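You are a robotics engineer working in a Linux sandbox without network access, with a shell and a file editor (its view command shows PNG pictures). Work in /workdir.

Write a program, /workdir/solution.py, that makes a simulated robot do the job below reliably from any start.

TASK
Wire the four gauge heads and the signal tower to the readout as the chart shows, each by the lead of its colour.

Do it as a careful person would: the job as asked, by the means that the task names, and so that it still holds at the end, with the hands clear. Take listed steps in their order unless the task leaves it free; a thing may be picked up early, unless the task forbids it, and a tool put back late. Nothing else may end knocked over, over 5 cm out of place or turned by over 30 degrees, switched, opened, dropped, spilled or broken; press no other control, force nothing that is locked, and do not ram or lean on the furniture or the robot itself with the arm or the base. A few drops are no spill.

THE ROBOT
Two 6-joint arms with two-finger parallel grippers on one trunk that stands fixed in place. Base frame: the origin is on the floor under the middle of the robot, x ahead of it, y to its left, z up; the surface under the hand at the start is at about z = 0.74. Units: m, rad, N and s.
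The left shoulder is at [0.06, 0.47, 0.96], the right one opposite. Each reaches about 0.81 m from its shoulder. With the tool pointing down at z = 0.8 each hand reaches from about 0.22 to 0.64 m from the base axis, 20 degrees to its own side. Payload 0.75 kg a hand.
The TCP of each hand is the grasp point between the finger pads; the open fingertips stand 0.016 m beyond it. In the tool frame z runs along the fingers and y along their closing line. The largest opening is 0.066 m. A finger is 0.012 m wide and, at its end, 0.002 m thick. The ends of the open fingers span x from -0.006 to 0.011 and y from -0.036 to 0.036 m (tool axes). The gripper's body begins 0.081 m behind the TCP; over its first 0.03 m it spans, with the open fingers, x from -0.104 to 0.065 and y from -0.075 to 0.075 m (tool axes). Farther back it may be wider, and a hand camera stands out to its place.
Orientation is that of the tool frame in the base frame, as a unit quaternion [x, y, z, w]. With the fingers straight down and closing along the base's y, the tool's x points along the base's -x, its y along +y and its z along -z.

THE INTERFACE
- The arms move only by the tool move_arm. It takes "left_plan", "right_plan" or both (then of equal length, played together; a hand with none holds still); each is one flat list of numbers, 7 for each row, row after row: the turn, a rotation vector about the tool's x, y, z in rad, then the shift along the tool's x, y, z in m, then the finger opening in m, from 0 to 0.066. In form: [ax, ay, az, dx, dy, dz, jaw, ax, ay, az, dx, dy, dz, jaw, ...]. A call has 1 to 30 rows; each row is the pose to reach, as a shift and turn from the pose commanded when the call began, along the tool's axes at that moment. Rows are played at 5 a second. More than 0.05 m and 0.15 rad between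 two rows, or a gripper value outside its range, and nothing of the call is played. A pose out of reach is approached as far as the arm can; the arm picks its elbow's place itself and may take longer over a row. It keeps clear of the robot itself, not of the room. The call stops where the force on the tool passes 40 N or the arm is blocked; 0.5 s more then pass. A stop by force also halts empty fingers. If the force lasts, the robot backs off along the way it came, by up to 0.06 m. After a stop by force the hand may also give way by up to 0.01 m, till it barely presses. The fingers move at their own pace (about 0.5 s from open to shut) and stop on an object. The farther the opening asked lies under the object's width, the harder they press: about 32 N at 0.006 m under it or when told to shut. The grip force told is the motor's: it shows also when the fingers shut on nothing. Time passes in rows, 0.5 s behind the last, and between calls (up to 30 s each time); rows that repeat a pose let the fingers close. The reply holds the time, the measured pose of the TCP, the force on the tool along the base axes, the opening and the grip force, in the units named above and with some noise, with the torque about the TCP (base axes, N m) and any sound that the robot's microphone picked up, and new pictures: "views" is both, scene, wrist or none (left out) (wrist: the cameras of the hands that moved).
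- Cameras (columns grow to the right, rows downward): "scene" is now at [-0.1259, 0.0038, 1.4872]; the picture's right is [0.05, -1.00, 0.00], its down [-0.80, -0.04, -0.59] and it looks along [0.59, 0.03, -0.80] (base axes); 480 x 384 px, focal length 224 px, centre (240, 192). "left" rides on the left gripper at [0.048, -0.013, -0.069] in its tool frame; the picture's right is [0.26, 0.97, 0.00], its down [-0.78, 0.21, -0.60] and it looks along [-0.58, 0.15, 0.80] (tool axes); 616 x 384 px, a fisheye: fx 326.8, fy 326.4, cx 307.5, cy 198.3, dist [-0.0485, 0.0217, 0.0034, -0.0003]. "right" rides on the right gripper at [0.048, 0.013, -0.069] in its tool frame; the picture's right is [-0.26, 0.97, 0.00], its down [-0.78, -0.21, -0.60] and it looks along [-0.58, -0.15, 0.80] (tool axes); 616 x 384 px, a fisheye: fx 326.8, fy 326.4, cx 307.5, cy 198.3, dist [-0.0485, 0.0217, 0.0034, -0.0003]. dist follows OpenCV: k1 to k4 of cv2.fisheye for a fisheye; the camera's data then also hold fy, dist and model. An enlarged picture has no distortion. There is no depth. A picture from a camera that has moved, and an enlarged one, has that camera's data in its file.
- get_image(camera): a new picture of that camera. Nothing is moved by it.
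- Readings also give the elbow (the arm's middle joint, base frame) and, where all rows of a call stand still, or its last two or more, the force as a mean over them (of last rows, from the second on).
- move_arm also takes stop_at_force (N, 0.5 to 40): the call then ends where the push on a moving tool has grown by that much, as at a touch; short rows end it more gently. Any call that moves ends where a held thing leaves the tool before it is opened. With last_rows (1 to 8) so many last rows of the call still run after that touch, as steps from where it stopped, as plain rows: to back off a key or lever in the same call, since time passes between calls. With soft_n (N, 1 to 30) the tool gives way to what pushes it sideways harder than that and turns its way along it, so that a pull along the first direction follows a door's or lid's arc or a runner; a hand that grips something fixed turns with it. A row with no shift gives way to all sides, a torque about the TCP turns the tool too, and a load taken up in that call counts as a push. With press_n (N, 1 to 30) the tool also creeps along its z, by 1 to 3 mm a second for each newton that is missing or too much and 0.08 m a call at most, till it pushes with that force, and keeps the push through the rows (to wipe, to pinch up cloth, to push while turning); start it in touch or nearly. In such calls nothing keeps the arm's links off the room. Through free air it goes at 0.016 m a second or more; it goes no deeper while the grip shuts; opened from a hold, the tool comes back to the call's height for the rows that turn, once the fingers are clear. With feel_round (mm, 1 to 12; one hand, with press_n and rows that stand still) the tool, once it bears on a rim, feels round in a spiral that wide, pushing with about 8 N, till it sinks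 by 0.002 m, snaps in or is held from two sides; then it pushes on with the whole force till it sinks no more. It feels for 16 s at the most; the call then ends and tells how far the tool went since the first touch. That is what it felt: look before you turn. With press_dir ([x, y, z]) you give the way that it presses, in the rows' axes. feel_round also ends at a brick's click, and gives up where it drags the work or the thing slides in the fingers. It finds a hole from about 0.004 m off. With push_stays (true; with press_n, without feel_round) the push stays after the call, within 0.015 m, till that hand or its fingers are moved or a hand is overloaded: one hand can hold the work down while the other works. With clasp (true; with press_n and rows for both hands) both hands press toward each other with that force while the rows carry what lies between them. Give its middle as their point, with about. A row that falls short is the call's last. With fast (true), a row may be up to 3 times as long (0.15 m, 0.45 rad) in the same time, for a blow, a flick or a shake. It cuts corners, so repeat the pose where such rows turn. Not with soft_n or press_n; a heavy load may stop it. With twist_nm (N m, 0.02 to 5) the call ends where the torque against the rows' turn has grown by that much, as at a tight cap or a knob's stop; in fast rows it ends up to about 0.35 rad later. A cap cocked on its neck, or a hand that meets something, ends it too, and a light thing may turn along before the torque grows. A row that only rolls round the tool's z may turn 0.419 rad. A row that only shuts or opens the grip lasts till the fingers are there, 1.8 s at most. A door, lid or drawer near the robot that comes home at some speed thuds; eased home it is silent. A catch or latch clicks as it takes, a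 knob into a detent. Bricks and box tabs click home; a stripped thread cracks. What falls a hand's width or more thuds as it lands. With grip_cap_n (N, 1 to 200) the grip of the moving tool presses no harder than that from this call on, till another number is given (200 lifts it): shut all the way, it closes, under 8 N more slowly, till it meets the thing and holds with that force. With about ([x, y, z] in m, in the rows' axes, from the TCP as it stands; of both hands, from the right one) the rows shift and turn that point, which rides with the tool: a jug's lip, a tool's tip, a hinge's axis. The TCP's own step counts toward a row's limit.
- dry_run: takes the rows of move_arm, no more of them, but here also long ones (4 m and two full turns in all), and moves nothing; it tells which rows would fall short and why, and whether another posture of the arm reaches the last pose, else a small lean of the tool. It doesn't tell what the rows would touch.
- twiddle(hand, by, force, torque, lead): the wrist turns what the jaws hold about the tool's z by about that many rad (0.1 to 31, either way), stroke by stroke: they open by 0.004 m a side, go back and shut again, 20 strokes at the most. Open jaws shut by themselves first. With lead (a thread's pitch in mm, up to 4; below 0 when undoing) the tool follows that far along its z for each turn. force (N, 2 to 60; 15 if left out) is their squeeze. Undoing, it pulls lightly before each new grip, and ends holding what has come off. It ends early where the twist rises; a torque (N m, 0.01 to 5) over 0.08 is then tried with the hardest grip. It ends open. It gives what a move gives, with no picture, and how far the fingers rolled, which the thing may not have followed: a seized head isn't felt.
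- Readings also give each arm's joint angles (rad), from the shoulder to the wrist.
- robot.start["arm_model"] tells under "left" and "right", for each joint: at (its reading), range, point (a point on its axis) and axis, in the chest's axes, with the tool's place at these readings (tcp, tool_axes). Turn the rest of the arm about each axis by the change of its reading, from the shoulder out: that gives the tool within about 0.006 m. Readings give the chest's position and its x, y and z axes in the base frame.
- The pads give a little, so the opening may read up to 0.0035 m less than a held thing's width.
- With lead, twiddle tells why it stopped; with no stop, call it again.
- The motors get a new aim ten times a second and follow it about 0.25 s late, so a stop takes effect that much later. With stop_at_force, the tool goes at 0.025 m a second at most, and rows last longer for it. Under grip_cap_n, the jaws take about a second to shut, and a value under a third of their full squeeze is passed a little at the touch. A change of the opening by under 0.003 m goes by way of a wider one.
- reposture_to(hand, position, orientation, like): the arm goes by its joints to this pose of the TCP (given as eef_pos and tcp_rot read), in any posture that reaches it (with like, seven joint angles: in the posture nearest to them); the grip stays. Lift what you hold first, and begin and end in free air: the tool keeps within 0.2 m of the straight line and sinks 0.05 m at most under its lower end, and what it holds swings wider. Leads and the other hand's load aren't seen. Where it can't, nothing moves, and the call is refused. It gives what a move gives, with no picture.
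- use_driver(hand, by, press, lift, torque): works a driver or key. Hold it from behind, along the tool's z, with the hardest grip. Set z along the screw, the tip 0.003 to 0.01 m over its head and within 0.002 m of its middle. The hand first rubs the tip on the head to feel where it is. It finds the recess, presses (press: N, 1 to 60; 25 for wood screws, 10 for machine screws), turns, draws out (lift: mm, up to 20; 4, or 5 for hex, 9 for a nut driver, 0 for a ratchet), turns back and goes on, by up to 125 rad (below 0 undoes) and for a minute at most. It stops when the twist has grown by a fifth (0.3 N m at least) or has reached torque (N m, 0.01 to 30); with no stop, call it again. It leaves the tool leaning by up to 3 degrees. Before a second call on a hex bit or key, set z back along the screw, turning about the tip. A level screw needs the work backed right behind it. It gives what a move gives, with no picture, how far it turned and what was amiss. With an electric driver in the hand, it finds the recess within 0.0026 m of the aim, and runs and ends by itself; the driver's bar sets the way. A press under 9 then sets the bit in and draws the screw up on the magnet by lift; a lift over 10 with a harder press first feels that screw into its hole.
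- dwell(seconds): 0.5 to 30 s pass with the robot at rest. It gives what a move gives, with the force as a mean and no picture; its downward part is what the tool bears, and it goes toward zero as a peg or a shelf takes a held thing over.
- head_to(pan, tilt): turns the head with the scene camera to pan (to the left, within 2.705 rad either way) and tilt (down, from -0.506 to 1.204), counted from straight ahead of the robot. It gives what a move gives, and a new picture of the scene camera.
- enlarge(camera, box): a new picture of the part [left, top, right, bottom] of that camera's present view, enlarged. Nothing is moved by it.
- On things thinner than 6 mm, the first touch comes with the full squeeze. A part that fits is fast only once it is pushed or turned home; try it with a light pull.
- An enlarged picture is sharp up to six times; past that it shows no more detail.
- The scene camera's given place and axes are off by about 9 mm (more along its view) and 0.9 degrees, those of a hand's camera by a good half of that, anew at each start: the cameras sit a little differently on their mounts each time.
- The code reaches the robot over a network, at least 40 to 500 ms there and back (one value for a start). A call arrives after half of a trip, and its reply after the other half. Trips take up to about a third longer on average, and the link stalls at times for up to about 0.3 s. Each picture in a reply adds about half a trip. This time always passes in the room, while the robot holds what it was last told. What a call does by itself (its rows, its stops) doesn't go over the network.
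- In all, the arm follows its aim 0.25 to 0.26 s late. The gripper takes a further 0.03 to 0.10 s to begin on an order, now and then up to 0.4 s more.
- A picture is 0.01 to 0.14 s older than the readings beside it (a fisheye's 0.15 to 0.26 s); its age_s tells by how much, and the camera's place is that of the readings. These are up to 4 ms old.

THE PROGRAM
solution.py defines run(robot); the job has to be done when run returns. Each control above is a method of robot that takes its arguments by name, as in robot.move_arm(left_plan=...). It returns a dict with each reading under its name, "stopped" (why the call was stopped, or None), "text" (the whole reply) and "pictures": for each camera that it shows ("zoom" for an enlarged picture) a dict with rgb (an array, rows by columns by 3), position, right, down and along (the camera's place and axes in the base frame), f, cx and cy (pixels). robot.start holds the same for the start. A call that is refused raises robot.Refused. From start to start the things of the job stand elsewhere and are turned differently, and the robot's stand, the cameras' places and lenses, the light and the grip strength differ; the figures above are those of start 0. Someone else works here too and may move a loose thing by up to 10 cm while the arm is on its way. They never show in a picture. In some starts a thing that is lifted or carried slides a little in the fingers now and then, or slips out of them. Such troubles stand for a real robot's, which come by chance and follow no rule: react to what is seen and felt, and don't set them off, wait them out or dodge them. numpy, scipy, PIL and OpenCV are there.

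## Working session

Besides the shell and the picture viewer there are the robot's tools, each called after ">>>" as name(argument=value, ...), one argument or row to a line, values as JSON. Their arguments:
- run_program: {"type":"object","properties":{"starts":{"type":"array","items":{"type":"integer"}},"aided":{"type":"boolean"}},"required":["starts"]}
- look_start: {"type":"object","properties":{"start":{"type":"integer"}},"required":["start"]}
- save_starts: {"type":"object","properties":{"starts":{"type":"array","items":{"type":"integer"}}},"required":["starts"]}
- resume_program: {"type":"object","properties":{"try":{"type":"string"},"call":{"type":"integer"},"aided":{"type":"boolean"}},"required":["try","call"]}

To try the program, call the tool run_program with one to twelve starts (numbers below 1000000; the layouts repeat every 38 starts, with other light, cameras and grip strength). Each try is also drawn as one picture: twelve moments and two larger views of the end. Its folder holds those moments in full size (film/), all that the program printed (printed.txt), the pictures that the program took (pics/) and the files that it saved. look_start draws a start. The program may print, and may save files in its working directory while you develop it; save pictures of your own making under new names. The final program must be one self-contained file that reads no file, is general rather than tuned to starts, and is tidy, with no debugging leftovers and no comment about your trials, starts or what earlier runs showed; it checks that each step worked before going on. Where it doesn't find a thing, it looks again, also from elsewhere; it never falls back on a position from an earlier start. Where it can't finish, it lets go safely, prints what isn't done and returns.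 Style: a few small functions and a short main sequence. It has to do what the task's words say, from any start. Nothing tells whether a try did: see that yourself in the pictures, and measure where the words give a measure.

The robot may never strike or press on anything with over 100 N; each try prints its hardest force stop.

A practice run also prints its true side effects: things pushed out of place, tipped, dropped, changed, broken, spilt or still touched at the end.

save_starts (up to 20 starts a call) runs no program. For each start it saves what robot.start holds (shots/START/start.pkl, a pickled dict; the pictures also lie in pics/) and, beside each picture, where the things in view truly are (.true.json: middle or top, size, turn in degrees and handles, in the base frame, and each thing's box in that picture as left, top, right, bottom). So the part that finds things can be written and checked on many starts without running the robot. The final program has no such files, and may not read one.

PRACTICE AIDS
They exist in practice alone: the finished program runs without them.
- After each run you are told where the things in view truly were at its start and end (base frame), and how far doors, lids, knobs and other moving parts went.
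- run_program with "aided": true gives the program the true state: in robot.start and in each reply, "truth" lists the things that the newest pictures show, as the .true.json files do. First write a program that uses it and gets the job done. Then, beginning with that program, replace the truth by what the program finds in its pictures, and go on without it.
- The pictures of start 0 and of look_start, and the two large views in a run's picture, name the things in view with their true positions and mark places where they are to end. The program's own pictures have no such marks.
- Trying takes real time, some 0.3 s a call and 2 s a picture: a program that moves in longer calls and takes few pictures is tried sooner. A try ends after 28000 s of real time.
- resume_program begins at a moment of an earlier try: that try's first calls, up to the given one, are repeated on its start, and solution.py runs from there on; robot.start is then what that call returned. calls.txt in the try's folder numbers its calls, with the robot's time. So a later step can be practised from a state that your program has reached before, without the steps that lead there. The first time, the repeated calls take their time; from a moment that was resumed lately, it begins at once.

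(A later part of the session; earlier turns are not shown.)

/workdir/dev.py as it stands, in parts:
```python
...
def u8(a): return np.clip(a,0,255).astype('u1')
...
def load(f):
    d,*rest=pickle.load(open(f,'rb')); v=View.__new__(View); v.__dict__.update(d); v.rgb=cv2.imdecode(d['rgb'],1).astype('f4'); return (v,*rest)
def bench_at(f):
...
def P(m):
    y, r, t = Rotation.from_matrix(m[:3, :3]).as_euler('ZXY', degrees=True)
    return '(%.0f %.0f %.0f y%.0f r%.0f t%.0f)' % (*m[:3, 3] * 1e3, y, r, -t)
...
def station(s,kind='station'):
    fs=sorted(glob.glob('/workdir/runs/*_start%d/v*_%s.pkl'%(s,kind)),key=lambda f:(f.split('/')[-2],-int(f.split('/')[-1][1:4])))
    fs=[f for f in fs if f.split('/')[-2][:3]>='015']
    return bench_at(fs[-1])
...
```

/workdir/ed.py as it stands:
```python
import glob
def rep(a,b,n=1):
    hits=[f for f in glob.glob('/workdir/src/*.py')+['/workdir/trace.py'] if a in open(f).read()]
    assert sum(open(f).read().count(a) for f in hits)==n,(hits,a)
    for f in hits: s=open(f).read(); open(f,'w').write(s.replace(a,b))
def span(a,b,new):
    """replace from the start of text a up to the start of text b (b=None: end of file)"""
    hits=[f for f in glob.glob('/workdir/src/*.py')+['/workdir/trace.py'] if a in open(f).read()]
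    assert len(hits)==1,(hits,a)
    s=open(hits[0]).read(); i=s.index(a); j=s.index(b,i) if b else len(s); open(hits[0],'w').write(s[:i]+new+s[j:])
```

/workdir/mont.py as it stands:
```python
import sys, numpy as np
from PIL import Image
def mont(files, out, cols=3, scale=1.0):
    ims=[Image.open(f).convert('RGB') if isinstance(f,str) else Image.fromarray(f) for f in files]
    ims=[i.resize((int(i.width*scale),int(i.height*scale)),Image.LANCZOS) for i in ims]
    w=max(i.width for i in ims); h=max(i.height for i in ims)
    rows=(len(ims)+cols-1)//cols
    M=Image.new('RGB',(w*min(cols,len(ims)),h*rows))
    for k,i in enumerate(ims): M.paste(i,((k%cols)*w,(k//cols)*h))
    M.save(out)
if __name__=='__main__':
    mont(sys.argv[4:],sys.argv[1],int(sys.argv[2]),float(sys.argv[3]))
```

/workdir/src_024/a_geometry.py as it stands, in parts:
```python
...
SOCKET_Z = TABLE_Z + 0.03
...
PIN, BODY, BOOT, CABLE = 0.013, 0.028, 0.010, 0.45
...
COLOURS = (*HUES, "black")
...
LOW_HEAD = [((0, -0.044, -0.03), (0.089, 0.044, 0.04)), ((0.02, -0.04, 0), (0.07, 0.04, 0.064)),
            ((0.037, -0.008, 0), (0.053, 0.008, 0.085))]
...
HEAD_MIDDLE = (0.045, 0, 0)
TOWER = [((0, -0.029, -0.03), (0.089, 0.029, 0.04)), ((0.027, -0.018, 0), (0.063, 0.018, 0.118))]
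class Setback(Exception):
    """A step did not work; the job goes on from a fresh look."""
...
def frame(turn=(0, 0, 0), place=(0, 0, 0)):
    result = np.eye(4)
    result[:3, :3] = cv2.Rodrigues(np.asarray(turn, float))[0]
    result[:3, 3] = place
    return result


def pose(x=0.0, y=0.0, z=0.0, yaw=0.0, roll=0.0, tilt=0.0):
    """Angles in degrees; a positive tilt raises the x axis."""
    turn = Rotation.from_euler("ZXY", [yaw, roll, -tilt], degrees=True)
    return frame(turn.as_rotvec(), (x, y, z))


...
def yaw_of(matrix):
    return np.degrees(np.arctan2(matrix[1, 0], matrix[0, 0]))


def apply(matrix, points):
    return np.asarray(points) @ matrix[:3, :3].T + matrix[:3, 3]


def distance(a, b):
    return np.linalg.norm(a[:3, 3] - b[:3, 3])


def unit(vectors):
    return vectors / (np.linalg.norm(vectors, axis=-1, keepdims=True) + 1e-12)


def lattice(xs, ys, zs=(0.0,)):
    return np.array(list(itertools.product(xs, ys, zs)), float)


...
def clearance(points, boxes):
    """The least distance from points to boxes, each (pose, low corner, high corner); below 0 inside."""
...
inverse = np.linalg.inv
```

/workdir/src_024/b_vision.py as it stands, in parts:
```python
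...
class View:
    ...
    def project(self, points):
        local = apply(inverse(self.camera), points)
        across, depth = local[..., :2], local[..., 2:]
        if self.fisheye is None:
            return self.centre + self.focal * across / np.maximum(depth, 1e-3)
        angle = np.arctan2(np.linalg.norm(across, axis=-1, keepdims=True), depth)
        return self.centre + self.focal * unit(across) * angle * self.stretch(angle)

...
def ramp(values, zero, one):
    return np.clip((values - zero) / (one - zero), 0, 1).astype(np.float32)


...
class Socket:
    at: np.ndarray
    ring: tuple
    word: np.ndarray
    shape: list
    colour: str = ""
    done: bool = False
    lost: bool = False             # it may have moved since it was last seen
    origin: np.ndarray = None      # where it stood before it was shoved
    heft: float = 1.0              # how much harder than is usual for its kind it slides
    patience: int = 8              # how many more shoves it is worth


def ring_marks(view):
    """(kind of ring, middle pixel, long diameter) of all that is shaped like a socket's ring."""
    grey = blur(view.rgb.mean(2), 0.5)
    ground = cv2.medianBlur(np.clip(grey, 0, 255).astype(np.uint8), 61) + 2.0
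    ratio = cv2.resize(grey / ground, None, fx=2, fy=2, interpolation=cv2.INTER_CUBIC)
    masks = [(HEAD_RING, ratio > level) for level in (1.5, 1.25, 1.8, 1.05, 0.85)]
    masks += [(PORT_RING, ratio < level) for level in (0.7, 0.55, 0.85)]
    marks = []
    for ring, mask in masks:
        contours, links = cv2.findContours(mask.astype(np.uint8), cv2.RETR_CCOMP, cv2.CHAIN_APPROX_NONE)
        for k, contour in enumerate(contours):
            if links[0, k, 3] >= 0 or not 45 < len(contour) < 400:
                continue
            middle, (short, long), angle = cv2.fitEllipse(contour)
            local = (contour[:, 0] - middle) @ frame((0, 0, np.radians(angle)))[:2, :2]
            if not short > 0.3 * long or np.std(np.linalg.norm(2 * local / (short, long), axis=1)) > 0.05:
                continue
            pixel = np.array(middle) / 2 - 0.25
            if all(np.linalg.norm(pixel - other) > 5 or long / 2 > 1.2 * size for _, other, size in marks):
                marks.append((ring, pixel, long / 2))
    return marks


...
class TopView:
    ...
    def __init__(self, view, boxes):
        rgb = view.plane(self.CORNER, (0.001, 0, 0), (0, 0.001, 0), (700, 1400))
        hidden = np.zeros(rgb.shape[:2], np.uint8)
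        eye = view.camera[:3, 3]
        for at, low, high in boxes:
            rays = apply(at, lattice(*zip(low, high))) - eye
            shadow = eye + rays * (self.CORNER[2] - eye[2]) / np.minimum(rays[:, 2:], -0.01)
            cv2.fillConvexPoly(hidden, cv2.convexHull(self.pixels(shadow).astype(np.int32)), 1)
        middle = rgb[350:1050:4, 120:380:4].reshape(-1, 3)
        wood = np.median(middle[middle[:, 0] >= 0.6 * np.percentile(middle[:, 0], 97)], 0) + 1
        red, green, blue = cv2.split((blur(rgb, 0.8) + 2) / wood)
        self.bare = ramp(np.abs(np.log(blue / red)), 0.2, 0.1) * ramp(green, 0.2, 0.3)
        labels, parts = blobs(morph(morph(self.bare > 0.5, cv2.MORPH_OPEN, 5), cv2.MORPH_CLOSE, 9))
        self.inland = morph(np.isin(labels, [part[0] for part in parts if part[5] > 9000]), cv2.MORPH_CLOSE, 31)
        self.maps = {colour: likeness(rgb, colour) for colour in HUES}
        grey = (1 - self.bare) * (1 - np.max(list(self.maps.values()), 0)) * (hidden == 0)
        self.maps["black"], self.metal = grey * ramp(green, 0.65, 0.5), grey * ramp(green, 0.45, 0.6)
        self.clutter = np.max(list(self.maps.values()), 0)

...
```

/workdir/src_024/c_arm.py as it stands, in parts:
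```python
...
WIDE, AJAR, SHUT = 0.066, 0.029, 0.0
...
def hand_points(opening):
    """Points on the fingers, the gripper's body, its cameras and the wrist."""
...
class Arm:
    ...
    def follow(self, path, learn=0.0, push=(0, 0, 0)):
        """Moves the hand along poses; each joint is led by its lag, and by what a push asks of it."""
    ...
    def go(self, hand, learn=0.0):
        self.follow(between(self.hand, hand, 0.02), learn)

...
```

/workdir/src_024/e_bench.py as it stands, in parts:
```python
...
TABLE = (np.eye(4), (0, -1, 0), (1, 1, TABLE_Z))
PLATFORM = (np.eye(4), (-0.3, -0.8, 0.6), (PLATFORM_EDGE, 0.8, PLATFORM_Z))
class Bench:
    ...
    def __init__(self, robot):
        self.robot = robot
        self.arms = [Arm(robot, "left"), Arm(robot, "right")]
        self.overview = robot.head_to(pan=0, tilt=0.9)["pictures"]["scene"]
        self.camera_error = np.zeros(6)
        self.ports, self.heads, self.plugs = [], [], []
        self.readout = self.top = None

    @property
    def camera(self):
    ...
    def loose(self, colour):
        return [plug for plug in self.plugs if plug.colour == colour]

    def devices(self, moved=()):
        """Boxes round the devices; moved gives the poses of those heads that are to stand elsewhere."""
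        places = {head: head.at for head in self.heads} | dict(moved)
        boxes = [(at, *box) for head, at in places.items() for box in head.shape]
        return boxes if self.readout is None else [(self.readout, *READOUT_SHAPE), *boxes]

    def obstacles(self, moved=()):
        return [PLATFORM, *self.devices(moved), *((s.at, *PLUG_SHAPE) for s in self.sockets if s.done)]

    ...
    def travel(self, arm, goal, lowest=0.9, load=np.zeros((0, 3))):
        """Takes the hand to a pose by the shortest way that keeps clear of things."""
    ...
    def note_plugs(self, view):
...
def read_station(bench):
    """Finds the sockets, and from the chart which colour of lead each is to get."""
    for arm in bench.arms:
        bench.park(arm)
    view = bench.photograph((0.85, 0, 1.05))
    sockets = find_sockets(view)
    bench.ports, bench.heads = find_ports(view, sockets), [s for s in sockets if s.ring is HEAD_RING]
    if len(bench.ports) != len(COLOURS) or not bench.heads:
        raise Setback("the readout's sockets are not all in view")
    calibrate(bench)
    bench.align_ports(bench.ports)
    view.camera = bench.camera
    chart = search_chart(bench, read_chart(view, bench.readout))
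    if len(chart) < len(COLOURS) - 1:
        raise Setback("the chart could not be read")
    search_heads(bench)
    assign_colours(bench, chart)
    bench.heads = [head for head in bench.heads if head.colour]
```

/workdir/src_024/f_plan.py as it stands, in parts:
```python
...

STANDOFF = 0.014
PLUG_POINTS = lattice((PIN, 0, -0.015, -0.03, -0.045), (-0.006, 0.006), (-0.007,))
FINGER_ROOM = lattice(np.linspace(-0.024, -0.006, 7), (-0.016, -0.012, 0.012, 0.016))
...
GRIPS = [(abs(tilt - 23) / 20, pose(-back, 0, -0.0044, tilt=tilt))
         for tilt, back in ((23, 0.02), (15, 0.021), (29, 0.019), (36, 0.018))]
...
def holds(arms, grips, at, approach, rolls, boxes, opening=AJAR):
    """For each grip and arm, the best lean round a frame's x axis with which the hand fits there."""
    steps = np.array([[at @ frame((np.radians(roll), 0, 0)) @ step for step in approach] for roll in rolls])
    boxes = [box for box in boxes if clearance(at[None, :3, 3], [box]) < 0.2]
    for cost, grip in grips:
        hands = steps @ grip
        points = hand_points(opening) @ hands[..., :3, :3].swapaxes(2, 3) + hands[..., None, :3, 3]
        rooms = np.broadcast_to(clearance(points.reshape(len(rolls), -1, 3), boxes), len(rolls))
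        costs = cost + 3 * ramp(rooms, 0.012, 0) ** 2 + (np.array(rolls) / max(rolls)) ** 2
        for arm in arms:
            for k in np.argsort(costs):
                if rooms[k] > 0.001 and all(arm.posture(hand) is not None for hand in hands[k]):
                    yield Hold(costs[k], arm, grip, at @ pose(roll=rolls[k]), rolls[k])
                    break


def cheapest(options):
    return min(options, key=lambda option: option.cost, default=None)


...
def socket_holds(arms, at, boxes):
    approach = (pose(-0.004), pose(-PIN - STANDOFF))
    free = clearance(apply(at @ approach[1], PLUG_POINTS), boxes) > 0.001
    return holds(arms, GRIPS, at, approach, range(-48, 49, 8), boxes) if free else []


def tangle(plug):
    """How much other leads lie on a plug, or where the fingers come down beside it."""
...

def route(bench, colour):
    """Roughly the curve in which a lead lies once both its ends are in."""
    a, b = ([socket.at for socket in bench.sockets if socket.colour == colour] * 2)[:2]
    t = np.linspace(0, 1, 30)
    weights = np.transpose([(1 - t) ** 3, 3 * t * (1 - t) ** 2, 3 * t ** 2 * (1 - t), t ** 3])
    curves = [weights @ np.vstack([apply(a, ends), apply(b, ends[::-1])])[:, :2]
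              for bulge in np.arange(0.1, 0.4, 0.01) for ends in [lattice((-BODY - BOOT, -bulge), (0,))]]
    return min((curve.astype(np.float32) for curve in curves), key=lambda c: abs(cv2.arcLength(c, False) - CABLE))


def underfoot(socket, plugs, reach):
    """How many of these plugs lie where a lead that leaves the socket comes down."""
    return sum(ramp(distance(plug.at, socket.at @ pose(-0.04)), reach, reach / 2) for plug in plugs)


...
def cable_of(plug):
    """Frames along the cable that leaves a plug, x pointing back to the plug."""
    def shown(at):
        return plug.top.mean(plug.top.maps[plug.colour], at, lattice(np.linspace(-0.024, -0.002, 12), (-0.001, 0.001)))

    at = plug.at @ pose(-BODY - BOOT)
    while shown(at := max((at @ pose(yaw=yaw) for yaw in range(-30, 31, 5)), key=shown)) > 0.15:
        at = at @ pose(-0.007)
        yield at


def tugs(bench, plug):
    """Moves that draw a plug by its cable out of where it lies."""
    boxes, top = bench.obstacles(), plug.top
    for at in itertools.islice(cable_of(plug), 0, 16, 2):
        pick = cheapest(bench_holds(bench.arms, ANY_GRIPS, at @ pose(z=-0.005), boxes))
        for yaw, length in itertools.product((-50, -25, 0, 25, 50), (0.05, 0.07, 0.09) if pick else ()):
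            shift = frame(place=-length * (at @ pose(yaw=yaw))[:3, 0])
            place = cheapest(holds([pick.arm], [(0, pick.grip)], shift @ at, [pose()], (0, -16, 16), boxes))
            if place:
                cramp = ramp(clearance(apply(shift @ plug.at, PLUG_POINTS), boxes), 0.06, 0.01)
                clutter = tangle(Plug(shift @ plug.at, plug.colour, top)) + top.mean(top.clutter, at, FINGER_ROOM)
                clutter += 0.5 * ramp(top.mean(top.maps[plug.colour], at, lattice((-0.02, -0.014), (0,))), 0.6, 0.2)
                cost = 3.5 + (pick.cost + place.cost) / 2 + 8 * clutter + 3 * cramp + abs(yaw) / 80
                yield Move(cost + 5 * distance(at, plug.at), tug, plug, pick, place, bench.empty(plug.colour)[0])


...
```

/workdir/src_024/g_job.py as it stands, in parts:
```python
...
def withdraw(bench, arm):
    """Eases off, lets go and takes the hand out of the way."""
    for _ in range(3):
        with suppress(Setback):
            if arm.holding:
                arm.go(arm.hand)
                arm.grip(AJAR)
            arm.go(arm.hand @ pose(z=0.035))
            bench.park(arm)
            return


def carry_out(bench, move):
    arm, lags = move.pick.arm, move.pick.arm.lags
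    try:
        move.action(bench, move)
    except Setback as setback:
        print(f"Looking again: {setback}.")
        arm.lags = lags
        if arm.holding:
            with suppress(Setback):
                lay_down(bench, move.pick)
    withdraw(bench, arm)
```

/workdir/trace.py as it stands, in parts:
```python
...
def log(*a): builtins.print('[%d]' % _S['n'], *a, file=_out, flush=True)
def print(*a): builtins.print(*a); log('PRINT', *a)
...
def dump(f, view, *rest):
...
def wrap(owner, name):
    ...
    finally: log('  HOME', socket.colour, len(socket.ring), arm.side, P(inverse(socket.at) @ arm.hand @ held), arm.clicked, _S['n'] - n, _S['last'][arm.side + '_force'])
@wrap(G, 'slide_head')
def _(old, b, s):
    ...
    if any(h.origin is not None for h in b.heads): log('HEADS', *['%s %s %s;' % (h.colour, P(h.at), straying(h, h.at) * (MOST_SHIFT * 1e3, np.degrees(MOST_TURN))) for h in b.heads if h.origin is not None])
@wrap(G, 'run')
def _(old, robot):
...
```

```bash
cd /workdir && cut -c1-150 runs/025_start24/out.txt | grep -v "r0.0 t.*0.06[56]"; cat > shots.py <<'E'
import cv2,numpy as np,sys,glob
ims=[cv2.resize(cv2.imread(f),(360,288),interpolation=cv2.INTER_AREA) for f in sorted(glob.glob(sys.argv[1]+'/v*_shot.jpg'))]
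while len(ims)%4: ims.append(ims[0]*0)
cv2.imwrite('tmp/m.png',np.vstack([np.hstack(ims[k:k+4]) for k in range(0,len(ims),4)]))
E
python3 shots.py runs/025_start24
```

```text
[3] SWING blue (515.2 369.9 770.0 y12.5 r0.0 t-0.0) (582.6 384.7 866.0 y12.5 r0.0 t-0.0)
[4]     go l 9 (582.6 384.7 916.0 y12.5 r-0.0 t0.0) err [ -3.1  -1.1 -12. ] F [-6.3, 1.3, -1.2] 0.066 
[10]     go l 3 (598.8 374.4 870.3 y12.1 r6.1 t-6.1) err [ 1.   5.3 -1.2] F [-11.7, 7.0, -5.8] 0.0143 push 7
[12]     go l 3 (604.7 375.3 870.3 y-1.2 r6.1 t-6.1) err [ 2.   2.6 -1. ] F [-9.7, 6.8, -3.6] 0.0138 push 7
[12]       hand (606.6 377.9 869.3 y-0.1 r5.8 t-5.6)
[13]     go l 3 (610.5 374.8 870.3 y-14.5 r6.1 t-6.1) err [ 4.2  1.5 -1.1] F [5.6, 7.2, 6.1] 0.0138 push 7
[13]       hand (614.7 376.3 869.1 y-14.2 r6.0 t-5.2)
[14]     go l 3 (616.2 373.0 870.3 y-27.9 r6.1 t-6.1) err [ 1.2  0.8 -0.6] F [9.6, 4.1, -0.2] 0.0138 push 7
[14]       hand (617.4 373.8 869.7 y-27.2 r5.7 t-5.5)
[16]     go l 3 (610.4 391.4 866.0 y-27.5 r0.0 t-0.0) err [  1.9 -25.8   1.5] F [18.1, -5.4, 0.3] 0.0138 push 4
[17]     go l 2 (610.4 391.4 866.0 y-27.5 r0.0 t-0.0) err [  1.  -24.8   1.8] F [7.0, -5.7, 2.4] 0.0138 
[17] PLANNED (549.2 423.3 770.0 y-27.5 r0.0 t-0.0) BY HAND (554.2 399.5 770.2 y-29.8 r-0.1 t1.6)
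[19]     go l 2 (610.6 394.1 899.7 y-27.1 r0.2 t0.3) err [-2.1  0.6 -3.7] F [3.5, -1.0, -2.0] 0.0658 
[29] SURVEY v003_survey.jpg done 0 plugs 10 t 71
[29] SEEN (549.2 423.3 770.0 y-27.5 r0.0 t-0.0) True
[29] SWING red (517.5 -298.3 770.0 y0.6 r0.0 t-0.0) (587.6 -294.3 866.0 y-39.4 r0.0 t-0.0)
[36]     go r 3 (573.4 -280.8 875.3 y-39.4 r-0.6 t8.6) err [ 3.  -2.6  2.1] F [14.5, -2.7, -0.4] 0.0138 push 7
[37]     go r 2 (573.4 -280.8 875.3 y-39.4 r-0.6 t8.6) err [0.2 3.6 3.9] F [13.4, -3.4, 0.8] 0.0138 push 8
[39]     go r 3 (568.9 -289.4 875.3 y-49.4 r-0.6 t8.6) err [ 0.2 11.9  5.6] F [13.5, -2.1, 0.5] 0.0138 push 8
[39]       hand (569.1 -277.4 880.9 y-47.9 r0.8 t8.2)
[40]     go r 3 (563.0 -297.0 875.3 y-59.4 r-0.6 t8.6) err [-0.4 16.2  7.2] F [13.0, -2.1, 1.3] 0.014 push 8
[40]       hand (562.6 -280.9 882.5 y-58.1 r0.9 t7.9)
[42]     go r 3 (571.7 -314.6 866.0 y-59.4 r0.0 t-0.0) err [ 2.1 17.  10.1] F [4.9, -0.2, 1.9] 0.0138 push 5
[43]     go r 1 (571.7 -314.6 866.0 y-59.4 r0.0 t-0.0) err [ 2.8 16.   9.8] F [5.2, 4.6, 0.4] 0.0138 
[44]     go r 3 (553.8 -322.9 876.0 y-59.3 r8.6 t0.9) err [2.  7.  9.3] F [13.3, 6.8, 2.7] 0.014 push 7
[45]     go r 2 (553.8 -322.9 876.0 y-59.3 r8.6 t0.9) err [1.1 4.9 9.9] F [12.6, 6.4, 4.2] 0.014 push 8
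[47]     go r 3 (551.2 -313.1 876.0 y-49.3 r8.6 t0.9) err [ 2.5 -2.9  9.8] F [5.5, 3.9, 3.7] 0.014 push 8
[47]       hand (553.7 -316.0 885.8 y-50.3 r9.6 t1.2)
[48]     go r 3 (547.0 -303.8 876.0 y-39.3 r8.6 t0.9) err [ 4.  -6.3  9.7] F [5.9, 4.7, 5.8] 0.0138 push 8
[48]       hand (551.0 -310.1 885.7 y-40.0 r9.6 t1.7)
[50]     go r 3 (560.9 -289.9 866.0 y-39.4 r0.0 t-0.0) err [ 10.3 -16.   11.9] F [5.0, 0.3, 4.3] 0.0138 push 5
[51]     go r 2 (560.9 -289.9 866.0 y-39.4 r0.0 t-0.0) err [ 11.2 -16.   11.6] F [7.0, -2.2, 4.5] 0.0138 
[51] PLANNED (490.8 -293.9 770.0 y0.6 r0.0 t-0.0) BY HAND (503.2 -308.2 776.2 y-0.3 r-0.1 t1.5)
[53]     go r 2 (562.2 -293.6 905.9 y-39.6 r0.6 t0.3) err [-1.3 -0.7 -0.8] F [0.7, 0.5, -1.7] 0.0655 
[54]     go r 10 (280.0 -500.0 1030.0 y-0.0 r-0.0 t0.0) err [-2.1 -0.7  8.3] F [3.6, -0.7, 1.6] 0.0655 
[63] SURVEY v008_survey.jpg done 0 plugs 10 t 104
[63] SEEN (517.3 -297.9 770.0 y-10.3 r0.0 t-0.0) False
[63] SWING black (500.3 -386.2 770.0 y-17.6 r0.0 t-0.0) (538.4 -398.4 866.0 y-17.6 r0.0 t-0.0)
[70]     go r 3 (557.2 -393.7 872.1 y-17.4 r-4.5 t-7.3) err [-1.3  0.1 -1.2] F [-11.3, -1.3, 1.1] 0.0385 push 5
[72]     go r 3 (559.0 -400.1 872.1 y-4.9 r-4.5 t-7.3) err [-1.3  0.  -1.4] F [-7.6, -1.6, -1.0] 0.0385 push 5
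[72]       hand (557.6 -400.1 870.7 y-5.2 r-4.5 t-7.5)
[73]     go r 3 (562.1 -406.1 872.1 y7.6 r-4.5 t-7.3) err [-0.9 -0.5 -1.2] F [-1.4, -2.6, 4.4] 0.0385 push 5
[73]       hand (561.3 -406.5 870.9 y7.2 r-4.6 t-7.5)
[75]     go r 3 (547.0 -418.3 866.0 y7.4 r0.0 t-0.0) err [ 0.1 -0.2 -1.1] F [3.9, -2.5, 4.9] 0.0385 push 3
[76]     go r 1 (547.0 -418.3 866.0 y7.4 r0.0 t-0.0) err [ 0.1 -0.2 -1. ] F [1.7, 0.0, 4.4] 0.0385 
[77]     go r 3 (564.7 -426.2 872.1 y7.1 r4.5 t-7.3) err [-1.4  0.1 -1.4] F [-12.4, 2.4, 0.4] 0.0385 push 5
[79]     go r 3 (567.6 -420.2 872.1 y-5.4 r4.5 t-7.3) err [-1.3  0.1 -1.6] F [-3.8, 3.3, 3.1] 0.0385 push 5
[79]       hand (566.3 -420.1 870.4 y-5.1 r4.4 t-7.6)
[80]     go r 3 (571.7 -414.9 872.1 y-17.9 r4.5 t-7.3) err [-1.4  0.5 -1.3] F [-5.9, 3.7, -0.8] 0.0385 push 5
[80]       hand (570.4 -414.4 870.7 y-16.9 r4.4 t-7.5)
[82]     go r 3 (559.1 -400.2 866.0 y-17.6 r0.0 t-0.0) err [ 1.  -0.1 -1.1] F [4.7, 3.1, 5.6] 0.0385 push 3
[83]     go r 1 (559.1 -400.2 866.0 y-17.6 r0.0 t-0.0) err [ 0.9 -0.2 -1.1] F [6.4, 0.6, 4.3] 0.0385 
[83] PLANNED (521.0 -388.1 770.0 y-17.6 r0.0 t-0.0) BY HAND (522.5 -388.2 769.8 y-17.8 r-0.0 t0.1)
[85]     go r 2 (558.5 -400.4 899.6 y-17.8 r-0.0 t-0.1) err [ -2.4  -0.4 -11.9] F [4.2, 0.5, -1.2] 0.066 
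[86]     go r 9 (280.0 -500.0 1030.0 y-0.0 r-0.0 t0.0) err [ 2.8  1.6 -3. ] F [3.3, 0.2, 1.0] 0.066 
[95] SURVEY v013_survey.jpg done 0 plugs 10 t 136
[95] SEEN (522.2 -388.0 770.0 y-18.0 r0.0 t-0.0) False
[95] SWING yellow (508.5 224.8 770.0 y-9.7 r0.0 t-0.0) (548.0 218.0 839.0 y-9.7 r0.0 t-0.0)
[102]     go l 3 (560.6 227.0 846.7 y-9.4 r-6.1 t-6.1) err [-3.3 -3.9 -3.7] F [-15.4, -2.0, -4.2] 0.0127 push 7
[103]     go l 2 (560.6 227.0 846.7 y-9.4 r-6.1 t-6.1) err [-2.5 -4.3 -3.9] F [-15.3, -2.4, -5.2] 0.0127 push 8
[104]     go l 2 (560.6 227.0 846.7 y-9.4 r-6.1 t-6.1) err [-1.9 -3.7 -3.6] F [-15.0, -4.9, -4.8] 0.0127 push 10
[106]     go l 3 (565.0 220.8 846.7 y0.6 r-6.1 t-6.1) err [-1.3 -2.8 -3.7] F [-11.9, -6.5, -2.5] 0.0127 push 10
[106]       hand (563.7 218.0 843.0 y-0.6 r-5.3 t-5.7)
[107]     go l 3 (570.4 215.5 846.7 y10.6 r-6.1 t-6.1) err [-1.8 -1.9 -4. ] F [-11.8, -6.4, -5.3] 0.0127 push 10
[107]       hand (568.6 213.6 842.6 y9.2 r-5.2 t-5.8)
[109]     go l 3 (561.6 202.8 839.0 y10.3 r0.0 t-0.0) err [ 7.7  2.3 -0.4] F [4.7, -9.1, -1.9] 0.0127 push 6
[110]     go l 1 (561.6 202.8 839.0 y10.3 r0.0 t-0.0) err [ 7.7  0.6 -0.6] F [17.2, -8.7, 1.6] 0.0127 
[110] PLANNED (522.2 195.7 770.0 y10.3 r0.0 t-0.0) BY HAND (531.1 194.1 769.6 y10.5 r-1.1 t1.3)
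[122] SURVEY v016_survey.jpg done 0 plugs 10 t 163
[122] SEEN (529.6 191.6 770.0 y16.0 r0.0 t-0.0) False
[122] END t 163 252.5
```

View /workdir/tmp/m.png

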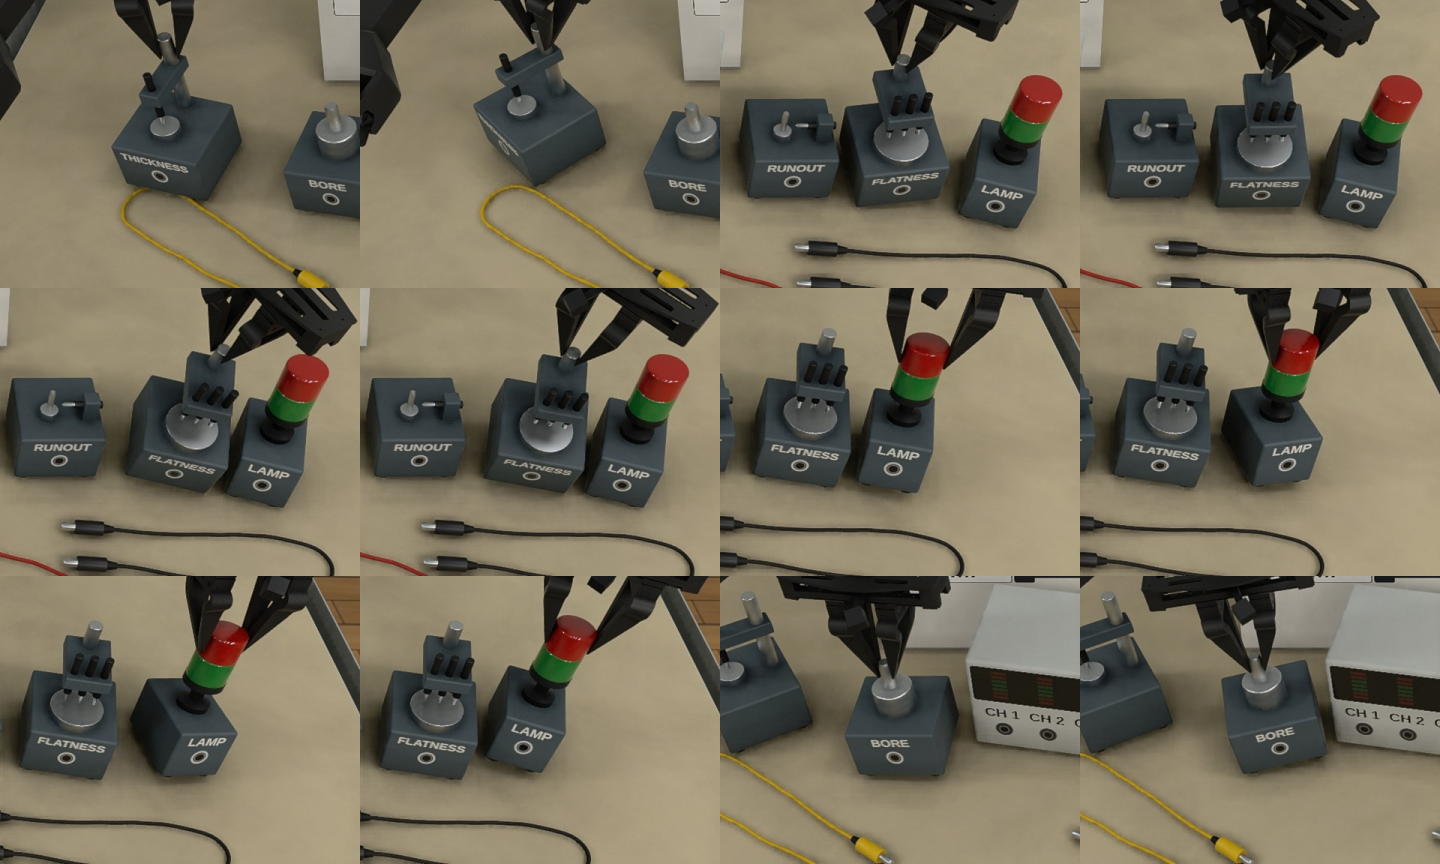

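```bash
cd /workdir && cat > src/h_room.py <<'E'


# ---------------------------------------------------------------- moving a head out of the way

MOST_SHIFT, MOST_TURN = 0.043, np.radians(24)      # how far from its place a head may be left
TIP, SWINGS = 0.14, np.radians([7.5, 15, 22.5, 30, 37.5])
HANDLE_GRIPS = [(tilt / 30, pose(tilt=tilt) @ pose(-0.005, 0, -0.01)) for tilt in (0, 12, 24, 36, 45)]


@dataclass(eq=False)
class Walk:
    """A head gets to the pose `to` in steps: each tips it on one foot and swings it by an angle."""
    cost: float
    head: Socket
    steps: list
    to: np.ndarray


def handle_of(head):
    """Where the fingers take a head: by its lamp, or by the arm on its post."""
    return pose(0.045, 0, 0.104) if head.shape == TOWER else pose(0.05, 0, 0.08)


def outward(foot):
    return unit((foot - HEAD_MIDDLE) * (1, 1, 0))


def swung(foot, angle, tip=0.0):
    """A head's motion in its own frame when it is tipped on a foot and swung round it."""
    return frame((0, 0, angle), foot) @ frame(tip * np.cross((0, 0, 1), outward(foot))) @ frame(place=-foot)


def straying(head, at):
    """The share of the allowed shift or turn that a head has used up at this pose."""
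    change = inverse(head.origin) @ at
    return max(np.linalg.norm(apply(change, HEAD_MIDDLE) - HEAD_MIDDLE) / MOST_SHIFT,
               abs(np.radians(yaw_of(change))) / MOST_TURN)


def walks(bench, head, leeway):
    """The poses that a head can get to without meeting anything, each by the fewest steps."""
    depth, half, top = head.shape[0][1]
    body = np.vstack([lattice(np.linspace(0, depth, 7), np.linspace(-half, half, 7), (-0.02, top - 0.003)),
                      apply(handle_of(head) @ HANDLE_GRIPS[0][1], hand_points(0.04))])
    boxes = [box for box in bench.obstacles()
             if box[0] is not head.at and clearance(apply(head.at, body), [box]) < 0.1]
    steps = [(foot, way * angle) for foot in lattice((0.005, depth - 0.005), (0.005 - half, half - 0.005), (-0.03,))
             for way in (-1, 1) for angle in SWINGS]
    tipped, upright = (np.array([swung(*step, tip) for step in steps]) for tip in (TIP, 0))
    limit, found, seen = max(leeway, straying(head, head.at)) + 0.6, [Walk(0, head, [], head.at)], set()
    for walk in found:
        moves = walk.to @ tipped
        rooms = clearance(body @ moves[:, :3, :3].swapaxes(1, 2) + moves[:, None, :3, 3], [PLATFORM, *boxes])
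        for k in np.flatnonzero(np.minimum.accumulate(rooms.reshape(-1, len(SWINGS)), 1) > 0.003):
            to = walk.to @ upright[k]
            cell = (*np.round(apply(to, HEAD_MIDDLE) / (0.008 * limit - 0.004)), round(yaw_of(to)))
            if cell not in seen and straying(head, to) < limit:
                seen.add(cell)
                found.append(Walk(0.6 + 0.1 * len(walk.steps), head, walk.steps + [steps[k]], to))
    return [walk for walk in found[1:] if straying(head, walk.to) < leeway]


def tightness(bench, head, moved):
    """What it costs to plug in at a head; where the hand does not fit, this grows with the overlap."""
    at = moved.get(head, head.at)
    if hold := cheapest(socket_holds(bench.arms, at, bench.obstacles(moved))):
        return hold.cost
    if not cheapest(socket_holds(bench.arms, at, [])):
        return 30
    boxes = [box for box in bench.devices(moved) if 0 < distance(box[0], at) < 0.25]
    leans = [at @ frame((roll, 0, 0), (-PIN - STANDOFF, 0, 0)) for roll in np.radians(range(-48, 49, 12))]
    points = np.vstack([apply(GRIPS[0][1], hand_points(AJAR)), PLUG_POINTS])
    gaps = clearance(np.array([apply(lean, points) for lean in leans])[:, :, None], [TABLE, *boxes])
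    return 8 + np.sqrt(np.maximum(1 - gaps / 0.012, 0).sum(1).min())


def trouble(bench, head, moved):
    """How much is amiss with a head: no room before its socket, a lead under it, or far from its place."""
    at = moved.get(head, head.at)
    housing, astray = [(at, *head.shape[0])], straying(head, at)
    total = 2 * min(astray, 1) ** 6 + 5 * (astray > 1.1) + (0 if head.done else 2 * tightness(bench, head, moved))
    for colour in filter(bench.empty, bench.courses):
        gap = clearance(bench.courses[colour], housing)
        total += 3 * ramp(gap, 0.008, -0.004) ** 2 + 20 * ramp(gap, -0.004, -0.012) + 10 * ramp(gap, 0, -0.03)
    return total + sum(1.5 * ramp(clearance(apply(plug.at, PLUG_POINTS), housing), 0.03, 0.01) for plug in bench.plugs)


def handle_hold(bench, walk):
    """How an arm can hold a head all through a walk, or None."""
    handle, end = walk.head.at @ handle_of(walk.head), walk.to @ handle_of(walk.head)
    way = (pose(), pose(0.02, 0, 0.05), inverse(handle) @ end @ pose(0.025, 0, 0.05))
    return cheapest(holds(bench.arms, HANDLE_GRIPS, handle, way, (0,), []))


def choose_walk(bench, troubled, leeway):
    """The walk of that head or of one before it that helps the most, or None."""
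    near = [head for head in bench.heads if distance(head.at, troubled.at @ pose(-0.06)) < 0.14]
    best, least = None, sum(trouble(bench, head, {}) for head in near)
    for walker in (head for head in near if head.shape != LOW_HEAD and head.patience > 0):
        for walk in walks(bench, walker, leeway):
            total = walk.cost
            for head in sorted(near, key=lambda head: head is not troubled):
                total += trouble(bench, head, {walker: walk.to}) if total < least else 0
            if total < least and handle_hold(bench, walk):
                best, least = walk, total
    return best


def swing(arm, head, foot, angle):
    """Tips the held head on one foot, swings it round that foot and sets it down."""
    at, grip, force = head.at, inverse(head.at) @ arm.hand, 5 if head.shape == TOWER else 7.5

    def lead(stages, force):
        hands = [at @ swung(foot, *stage) @ grip for stage in stages]
        way = (at @ swung(foot, stages[-1][0]))[:3, :3] @ outward(foot)
        arm.follow(hands, push=force * way)
        return (hands[-1] - arm.hand)[:3, 3] @ way

    stages = [(0, TIP / 3), (0, 2 * TIP / 3), (0, TIP)]
    while lead(stages, force) > 0.004:
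        stages, force = stages[-2:], force + 1.5
        if force > 15:
            raise Setback("a head in the way does not tip")
    for angles in np.array_split(np.linspace(0, angle, 7)[1:], 2):
        lead([(part, TIP) for part in angles], force)
    lead([(angle, 2 * TIP / 3), (angle, TIP / 3), (angle, 0)], 0.6 * force)
    lead([(angle, 0)], 0)
    head.at = pose(*(arm.hand @ inverse(grip))[:2, 3], SOCKET_Z, yaw_of(arm.hand @ inverse(grip)))
    if distance(head.at, at @ swung(foot, angle)) > 0.012:
        raise Setback("a head in the way did not follow the hand")


def walk_head(bench, walk, hold):
    arm, hand, head = hold.arm, hold.at @ hold.grip, walk.head
    arm.jaw = WIDE
    bench.travel(arm, pose(z=0.055) @ hand)
    for height in (0.04, 0.025, 0.012, 0):
        arm.go(pose(z=height) @ hand, learn=0.7)
    arm.grip(SHUT)
    head.lost = True
    if arm.opening < 0.0155:
        raise Setback("the fingers missed the head in the way")
    for foot, angle in walk.steps:
        swing(arm, head, foot, angle)
    head.lost = False


def make_room(bench):
    """Moves one head that blocks a socket or stands on a lead, or puts one back; False if none has to."""
    for head in bench.heads:
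        amiss = trouble(bench, head, {})
        if walk := (amiss > 3.5 and choose_walk(bench, head, 1)) or (amiss > 12 and choose_walk(bench, head, 2.4)):
            hold = handle_hold(bench, walk)
            walk.head.patience -= 1
            try:
                walk_head(bench, walk, hold)
            except Setback as setback:
                print(f"Looking again: {setback}.")
            withdraw(bench, hold.arm)
            return True
    return False
E
cat > e4.py <<'E'
from ed import *
span('    origin: np.ndarray = None ','\n\ndef ring_marks','''    origin: np.ndarray = None      # where it stood at first
    patience: int = 5              # how many more times it may be moved
''')
rep("(np.array(rolls) / max(rolls)) ** 2","(np.array(rolls) / max(*rolls, 1)) ** 2")
rep("""        self.readout = self.top = None
""","""        self.readout = self.top = None
        self.courses = {}
""")
rep("""    bench.heads = [head for head in bench.heads if head.colour]
""","""    bench.heads = [head for head in bench.heads if head.colour]
    for head in bench.heads:
        head.origin = head.at.copy()
    bench.note_plugs(view)
    bench.courses = {colour: course(bench.loose(colour)) for colour in COLOURS if len(bench.loose(colour)) == 2}
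""")
span('def route(bench','def underfoot','''def curve_between(a, b, length):
    """A smooth curve of that length, seen from above, that leaves both frames backward."""
    t = np.linspace(0, 1, 30)
    weights = np.transpose([(1 - t) ** 3, 3 * t * (1 - t) ** 2, 3 * t ** 2 * (1 - t), t ** 3])
    curves = [weights @ np.vstack([apply(a, ends), apply(b, ends[::-1])])[:, :2]
              for bulge in np.arange(0.01, 0.36, 0.005) for ends in [lattice((0, -bulge), (0,))]]
    return min(np.float32(curves), key=lambda curve: abs(cv2.arcLength(curve, False) - length))


def route(bench, colour):
    """Roughly the curve in which a lead lies once both its ends are in."""
    a, b = ([socket.at @ pose(-BODY - BOOT) for socket in bench.sockets if socket.colour == colour] * 2)[:2]
    return curve_between(a, b, CABLE)


''')
rep('''def tugs(bench, plug):''','''def course(plugs):
    """Points over a loose lead: as far as it shows from either plug, and bridged where it is hidden."""
    steps = int(0.85 * CABLE / 0.007)
    short, long = sorted(([plug.at @ pose(-BODY - BOOT), *list(itertools.islice(cable_of(plug), steps))[:-2]]
                          for plug in plugs), key=len)
    short = short[:steps // 2]
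    long = long[:steps - len(short)]
    hidden = curve_between(short[-1], long[-1], 0.007 * (steps + 8 - len(short) - len(long)))
    return np.insert(np.vstack([hidden, [at[:2, 3] for at in short + long]]), 2, SOCKET_Z, 1)


def tugs(bench, plug):''')
rep("                arm.grip(AJAR)\n","                arm.grip(min(arm.opening + 0.016, WIDE))\n")
span("@wrap(G, 'slide_head')","@wrap(G, 'run')",'''@wrap(G, 'walk_head')
def _(old, b, w, hold):
    log('SHOVE', w.head.colour, P(w.head.at), '->', P(w.to), len(w.steps), 'steps', P(hold.grip), 'trouble', *['%s %.1f>%.1f' % (h.colour, trouble(b, h, {}), trouble(b, h, {w.head: w.to})) for h in b.heads]); old(b, w, hold)
@wrap(G, 'swing')
def _(old, arm, head, foot, angle):
    want = head.at @ swung(foot, angle)
    try: old(arm, head, foot, angle)
    finally: log('  SWING', foot[:2] * 1e3, '%.0f' % np.degrees(angle), P(head.at), 'off', P(inverse(want) @ head.at))
@wrap(G, 'search_heads')
def _(old, b):
    old(b)
    if any(h.origin is not None and straying(h, h.at) > 0.25 for h in b.heads): log('HEADS', *['%s %s %.2f;' % (h.colour, P(h.at), straying(h, h.at)) for h in b.heads if straying(h, h.at) > 0.25])
''')
E
python3 e4.py && cat > t21.py <<'E'
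from dev import *
ims=[]
for s in range(25):
    try: b,v=station(s)
    except Exception as e: print(s,'none'); continue
    b.note_plugs(v); im=u8(v.rgb).copy(); out=[]
    for c in COLOURS:
        if len(b.loose(c))!=2: out.append(c+' unseen'); continue
        pts=course(b.loose(c))
        for h in b.heads:
            g=clearance(pts,[(h.at,*h.shape[0])])
            if g<0.008: out.append('%s/%s %.0f'%(c,h.colour,g*1e3))
        pts[:,2]=.747
        for k,p in enumerate(v.project(pts)): cv2.circle(im,tuple(map(int,p)),3,(255,0,255) if k<30 else (0,255,255),-1)
    print(s,out)
    if out: i=cv2.resize(im[-520:-20,150:-150],(900,280),interpolation=cv2.INTER_AREA); cv2.putText(i,str(s),(5,270),0,.8,(255,255,255),2); ims.append(i)
if len(ims)%2: ims.append(ims[0]*0)
cv2.imwrite('tmp/m.png',np.vstack([np.hstack(ims[k:k+2]) for k in range(0,len(ims),2)])[...,::-1])
E
python3 t21.py
```

```text
0 []
1 []
2 ['blue unseen']
3 []
4 []
5 ['black/red 7']
6 ['yellow/blue 7']
7 []
8 []
9 []
10 []
11 []
12 []
13 []
14 ['black/red -30']
15 []
16 []
17 ['black/red 7']
18 []
19 ['yellow/blue -24']
20 []
21 ['black/red -30']
22 ['yellow/blue -17']
23 []
24 ['yellow/blue -10']
```

View /workdir/tmp/m.png

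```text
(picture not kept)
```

```bash
cd /workdir && cat > e5.py <<'E'
from ed import *
rep("""    steps = int(0.85 * CABLE / 0.007)
""","""    steps = int(0.8 * CABLE / CABLE_STEP)
""")
rep("0.007 * (steps + 8 - len(short) - len(long))","CABLE - CABLE_STEP * (len(short) + len(long) - 2)")
rep("at = at @ pose(-0.007)","at = at @ pose(-CABLE_STEP)")
rep("STANDOFF = 0.014\n","STANDOFF, CABLE_STEP = 0.014, 0.007\n")
rep('''        grey = (1 - self.bare) * (1 - np.max(list(self.maps.values()), 0)) * (hidden == 0)
        self.maps["black"], self.metal = grey * ramp(green, 0.65, 0.5), grey * ramp(green, 0.45, 0.6)
''','''        plain, light = (1 - np.max(list(self.maps.values()), 0)) * (hidden == 0), np.max([red, green, blue], 0)
        thin = light / cv2.morphologyEx(np.minimum(light, 1.1), cv2.MORPH_CLOSE, np.ones((9, 9)))
        grey, lines = (1 - self.bare) * plain, ramp(thin, 0.7, 0.5) * cv2.erode(plain, np.ones((7, 7)))
        self.maps["black"] = np.maximum(grey * ramp(green, 0.65, 0.5), lines)
        self.metal = grey * ramp(green, 0.45, 0.6)
''')
E
cat > t22.py <<'E'
# plug detections on stored surveys, for regression
from dev import *
import os
from multiprocessing import Pool
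def one(f):
    b,v=bench_at(f); b.note_plugs(v)
    return f,[(p.colour,p.at[0,3],p.at[1,3],yaw_of(p.at),tangle(p)) for p in b.plugs],sum(not s.done for s in b.sockets)
fs=sorted(glob.glob('runs/024_*/v*_survey.pkl')+glob.glob('runs/023_start[18]*/v*_survey.pkl'))
cv2.setNumThreads(1)
with Pool(os.cpu_count()) as p: R=p.map(one,fs)
pickle.dump(R,open(sys.argv[1],'wb')); print(len(R),sum(len(r[1]) for r in R),sum(r[2] for r in R))
if len(sys.argv)>2:
    for (f,a,n),(_,b,_) in zip(pickle.load(open(sys.argv[2],'rb')),R):
        same=lambda p,q:p[0]==q[0] and np.hypot(p[1]-q[1],p[2]-q[2])<.006
        d=[('-',p[0],int(p[1]*1e3),int(p[2]*1e3)) for p in a if not any(same(p,q) for q in b)]+[('+',q[0],int(q[1]*1e3),int(q[2]*1e3)) for q in b if not any(same(p,q) for p in a)]
        d+=[('t',p[0],round(p[4],2),round(q[4],2)) for p in a for q in b if same(p,q) and abs(p[4]-q[4])>.08]
        if d: print(f[5:-11],len(a),len(b),n,d)
E
nproc; time python3 t22.py tmp/det_old.pkl; python3 e5.py; time python3 t22.py tmp/det_new.pkl tmp/det_old.pkl
```

```text
2
272 1483 1483
272 1483 1483
023_start8/v003 10 10 10 [('t', 'blue', 0.02, 0.13)]
023_start8/v004 10 10 10 [('t', 'blue', 0.03, 0.13)]
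023_start8/v005 10 10 10 [('t', 'blue', 0.04, 0.14)]
023_start8/v006 10 10 10 [('t', 'blue', 0.03, 0.14)]
023_start8/v007 10 10 10 [('t', 'blue', 0.03, 0.13)]
023_start8/v008 10 10 10 [('t', 'blue', 0.03, 0.13)]
023_start8/v009 10 10 10 [('t', 'blue', 0.02, 0.13)]
023_start8/v017 9 9 9 [('t', 'blue', 0.02, 0.13)]
023_start8/v027 8 8 8 [('t', 'blue', 0.02, 0.13)]
023_start8/v035 8 8 8 [('t', 'blue', 0.02, 0.13)]
023_start8/v063 7 7 7 [('t', 'blue', 0.05, 0.15)]
023_start8/v071 6 6 6 [('t', 'blue', 0.03, 0.15)]
023_start8/v079 5 5 5 [('t', 'blue', 0.04, 0.15)]
023_start8/v087 4 4 4 [('t', 'blue', 0.03, 0.15)]
023_start8/v095 3 3 3 [('t', 'blue', 0.05, 0.15)]
023_start8/v123 3 3 3 [('t', 'blue', 0.05, 0.14)]
023_start8/v124 3 3 3 [('t', 'blue', 0.05, 0.14)]
023_start8/v132 2 2 2 [('t', 'blue', 0.02, 0.12)]
023_start8/v160 1 1 1 [('t', 'blue', 0.03, 0.12)]
024_start4/v010 9 9 9 [('t', 'green', 0.28, 0.4)]
real	3m15.878s
user	6m9.513s
sys	0m6.153s

real	3m35.300s
user	6m37.048s
sys	0m6.363s
```

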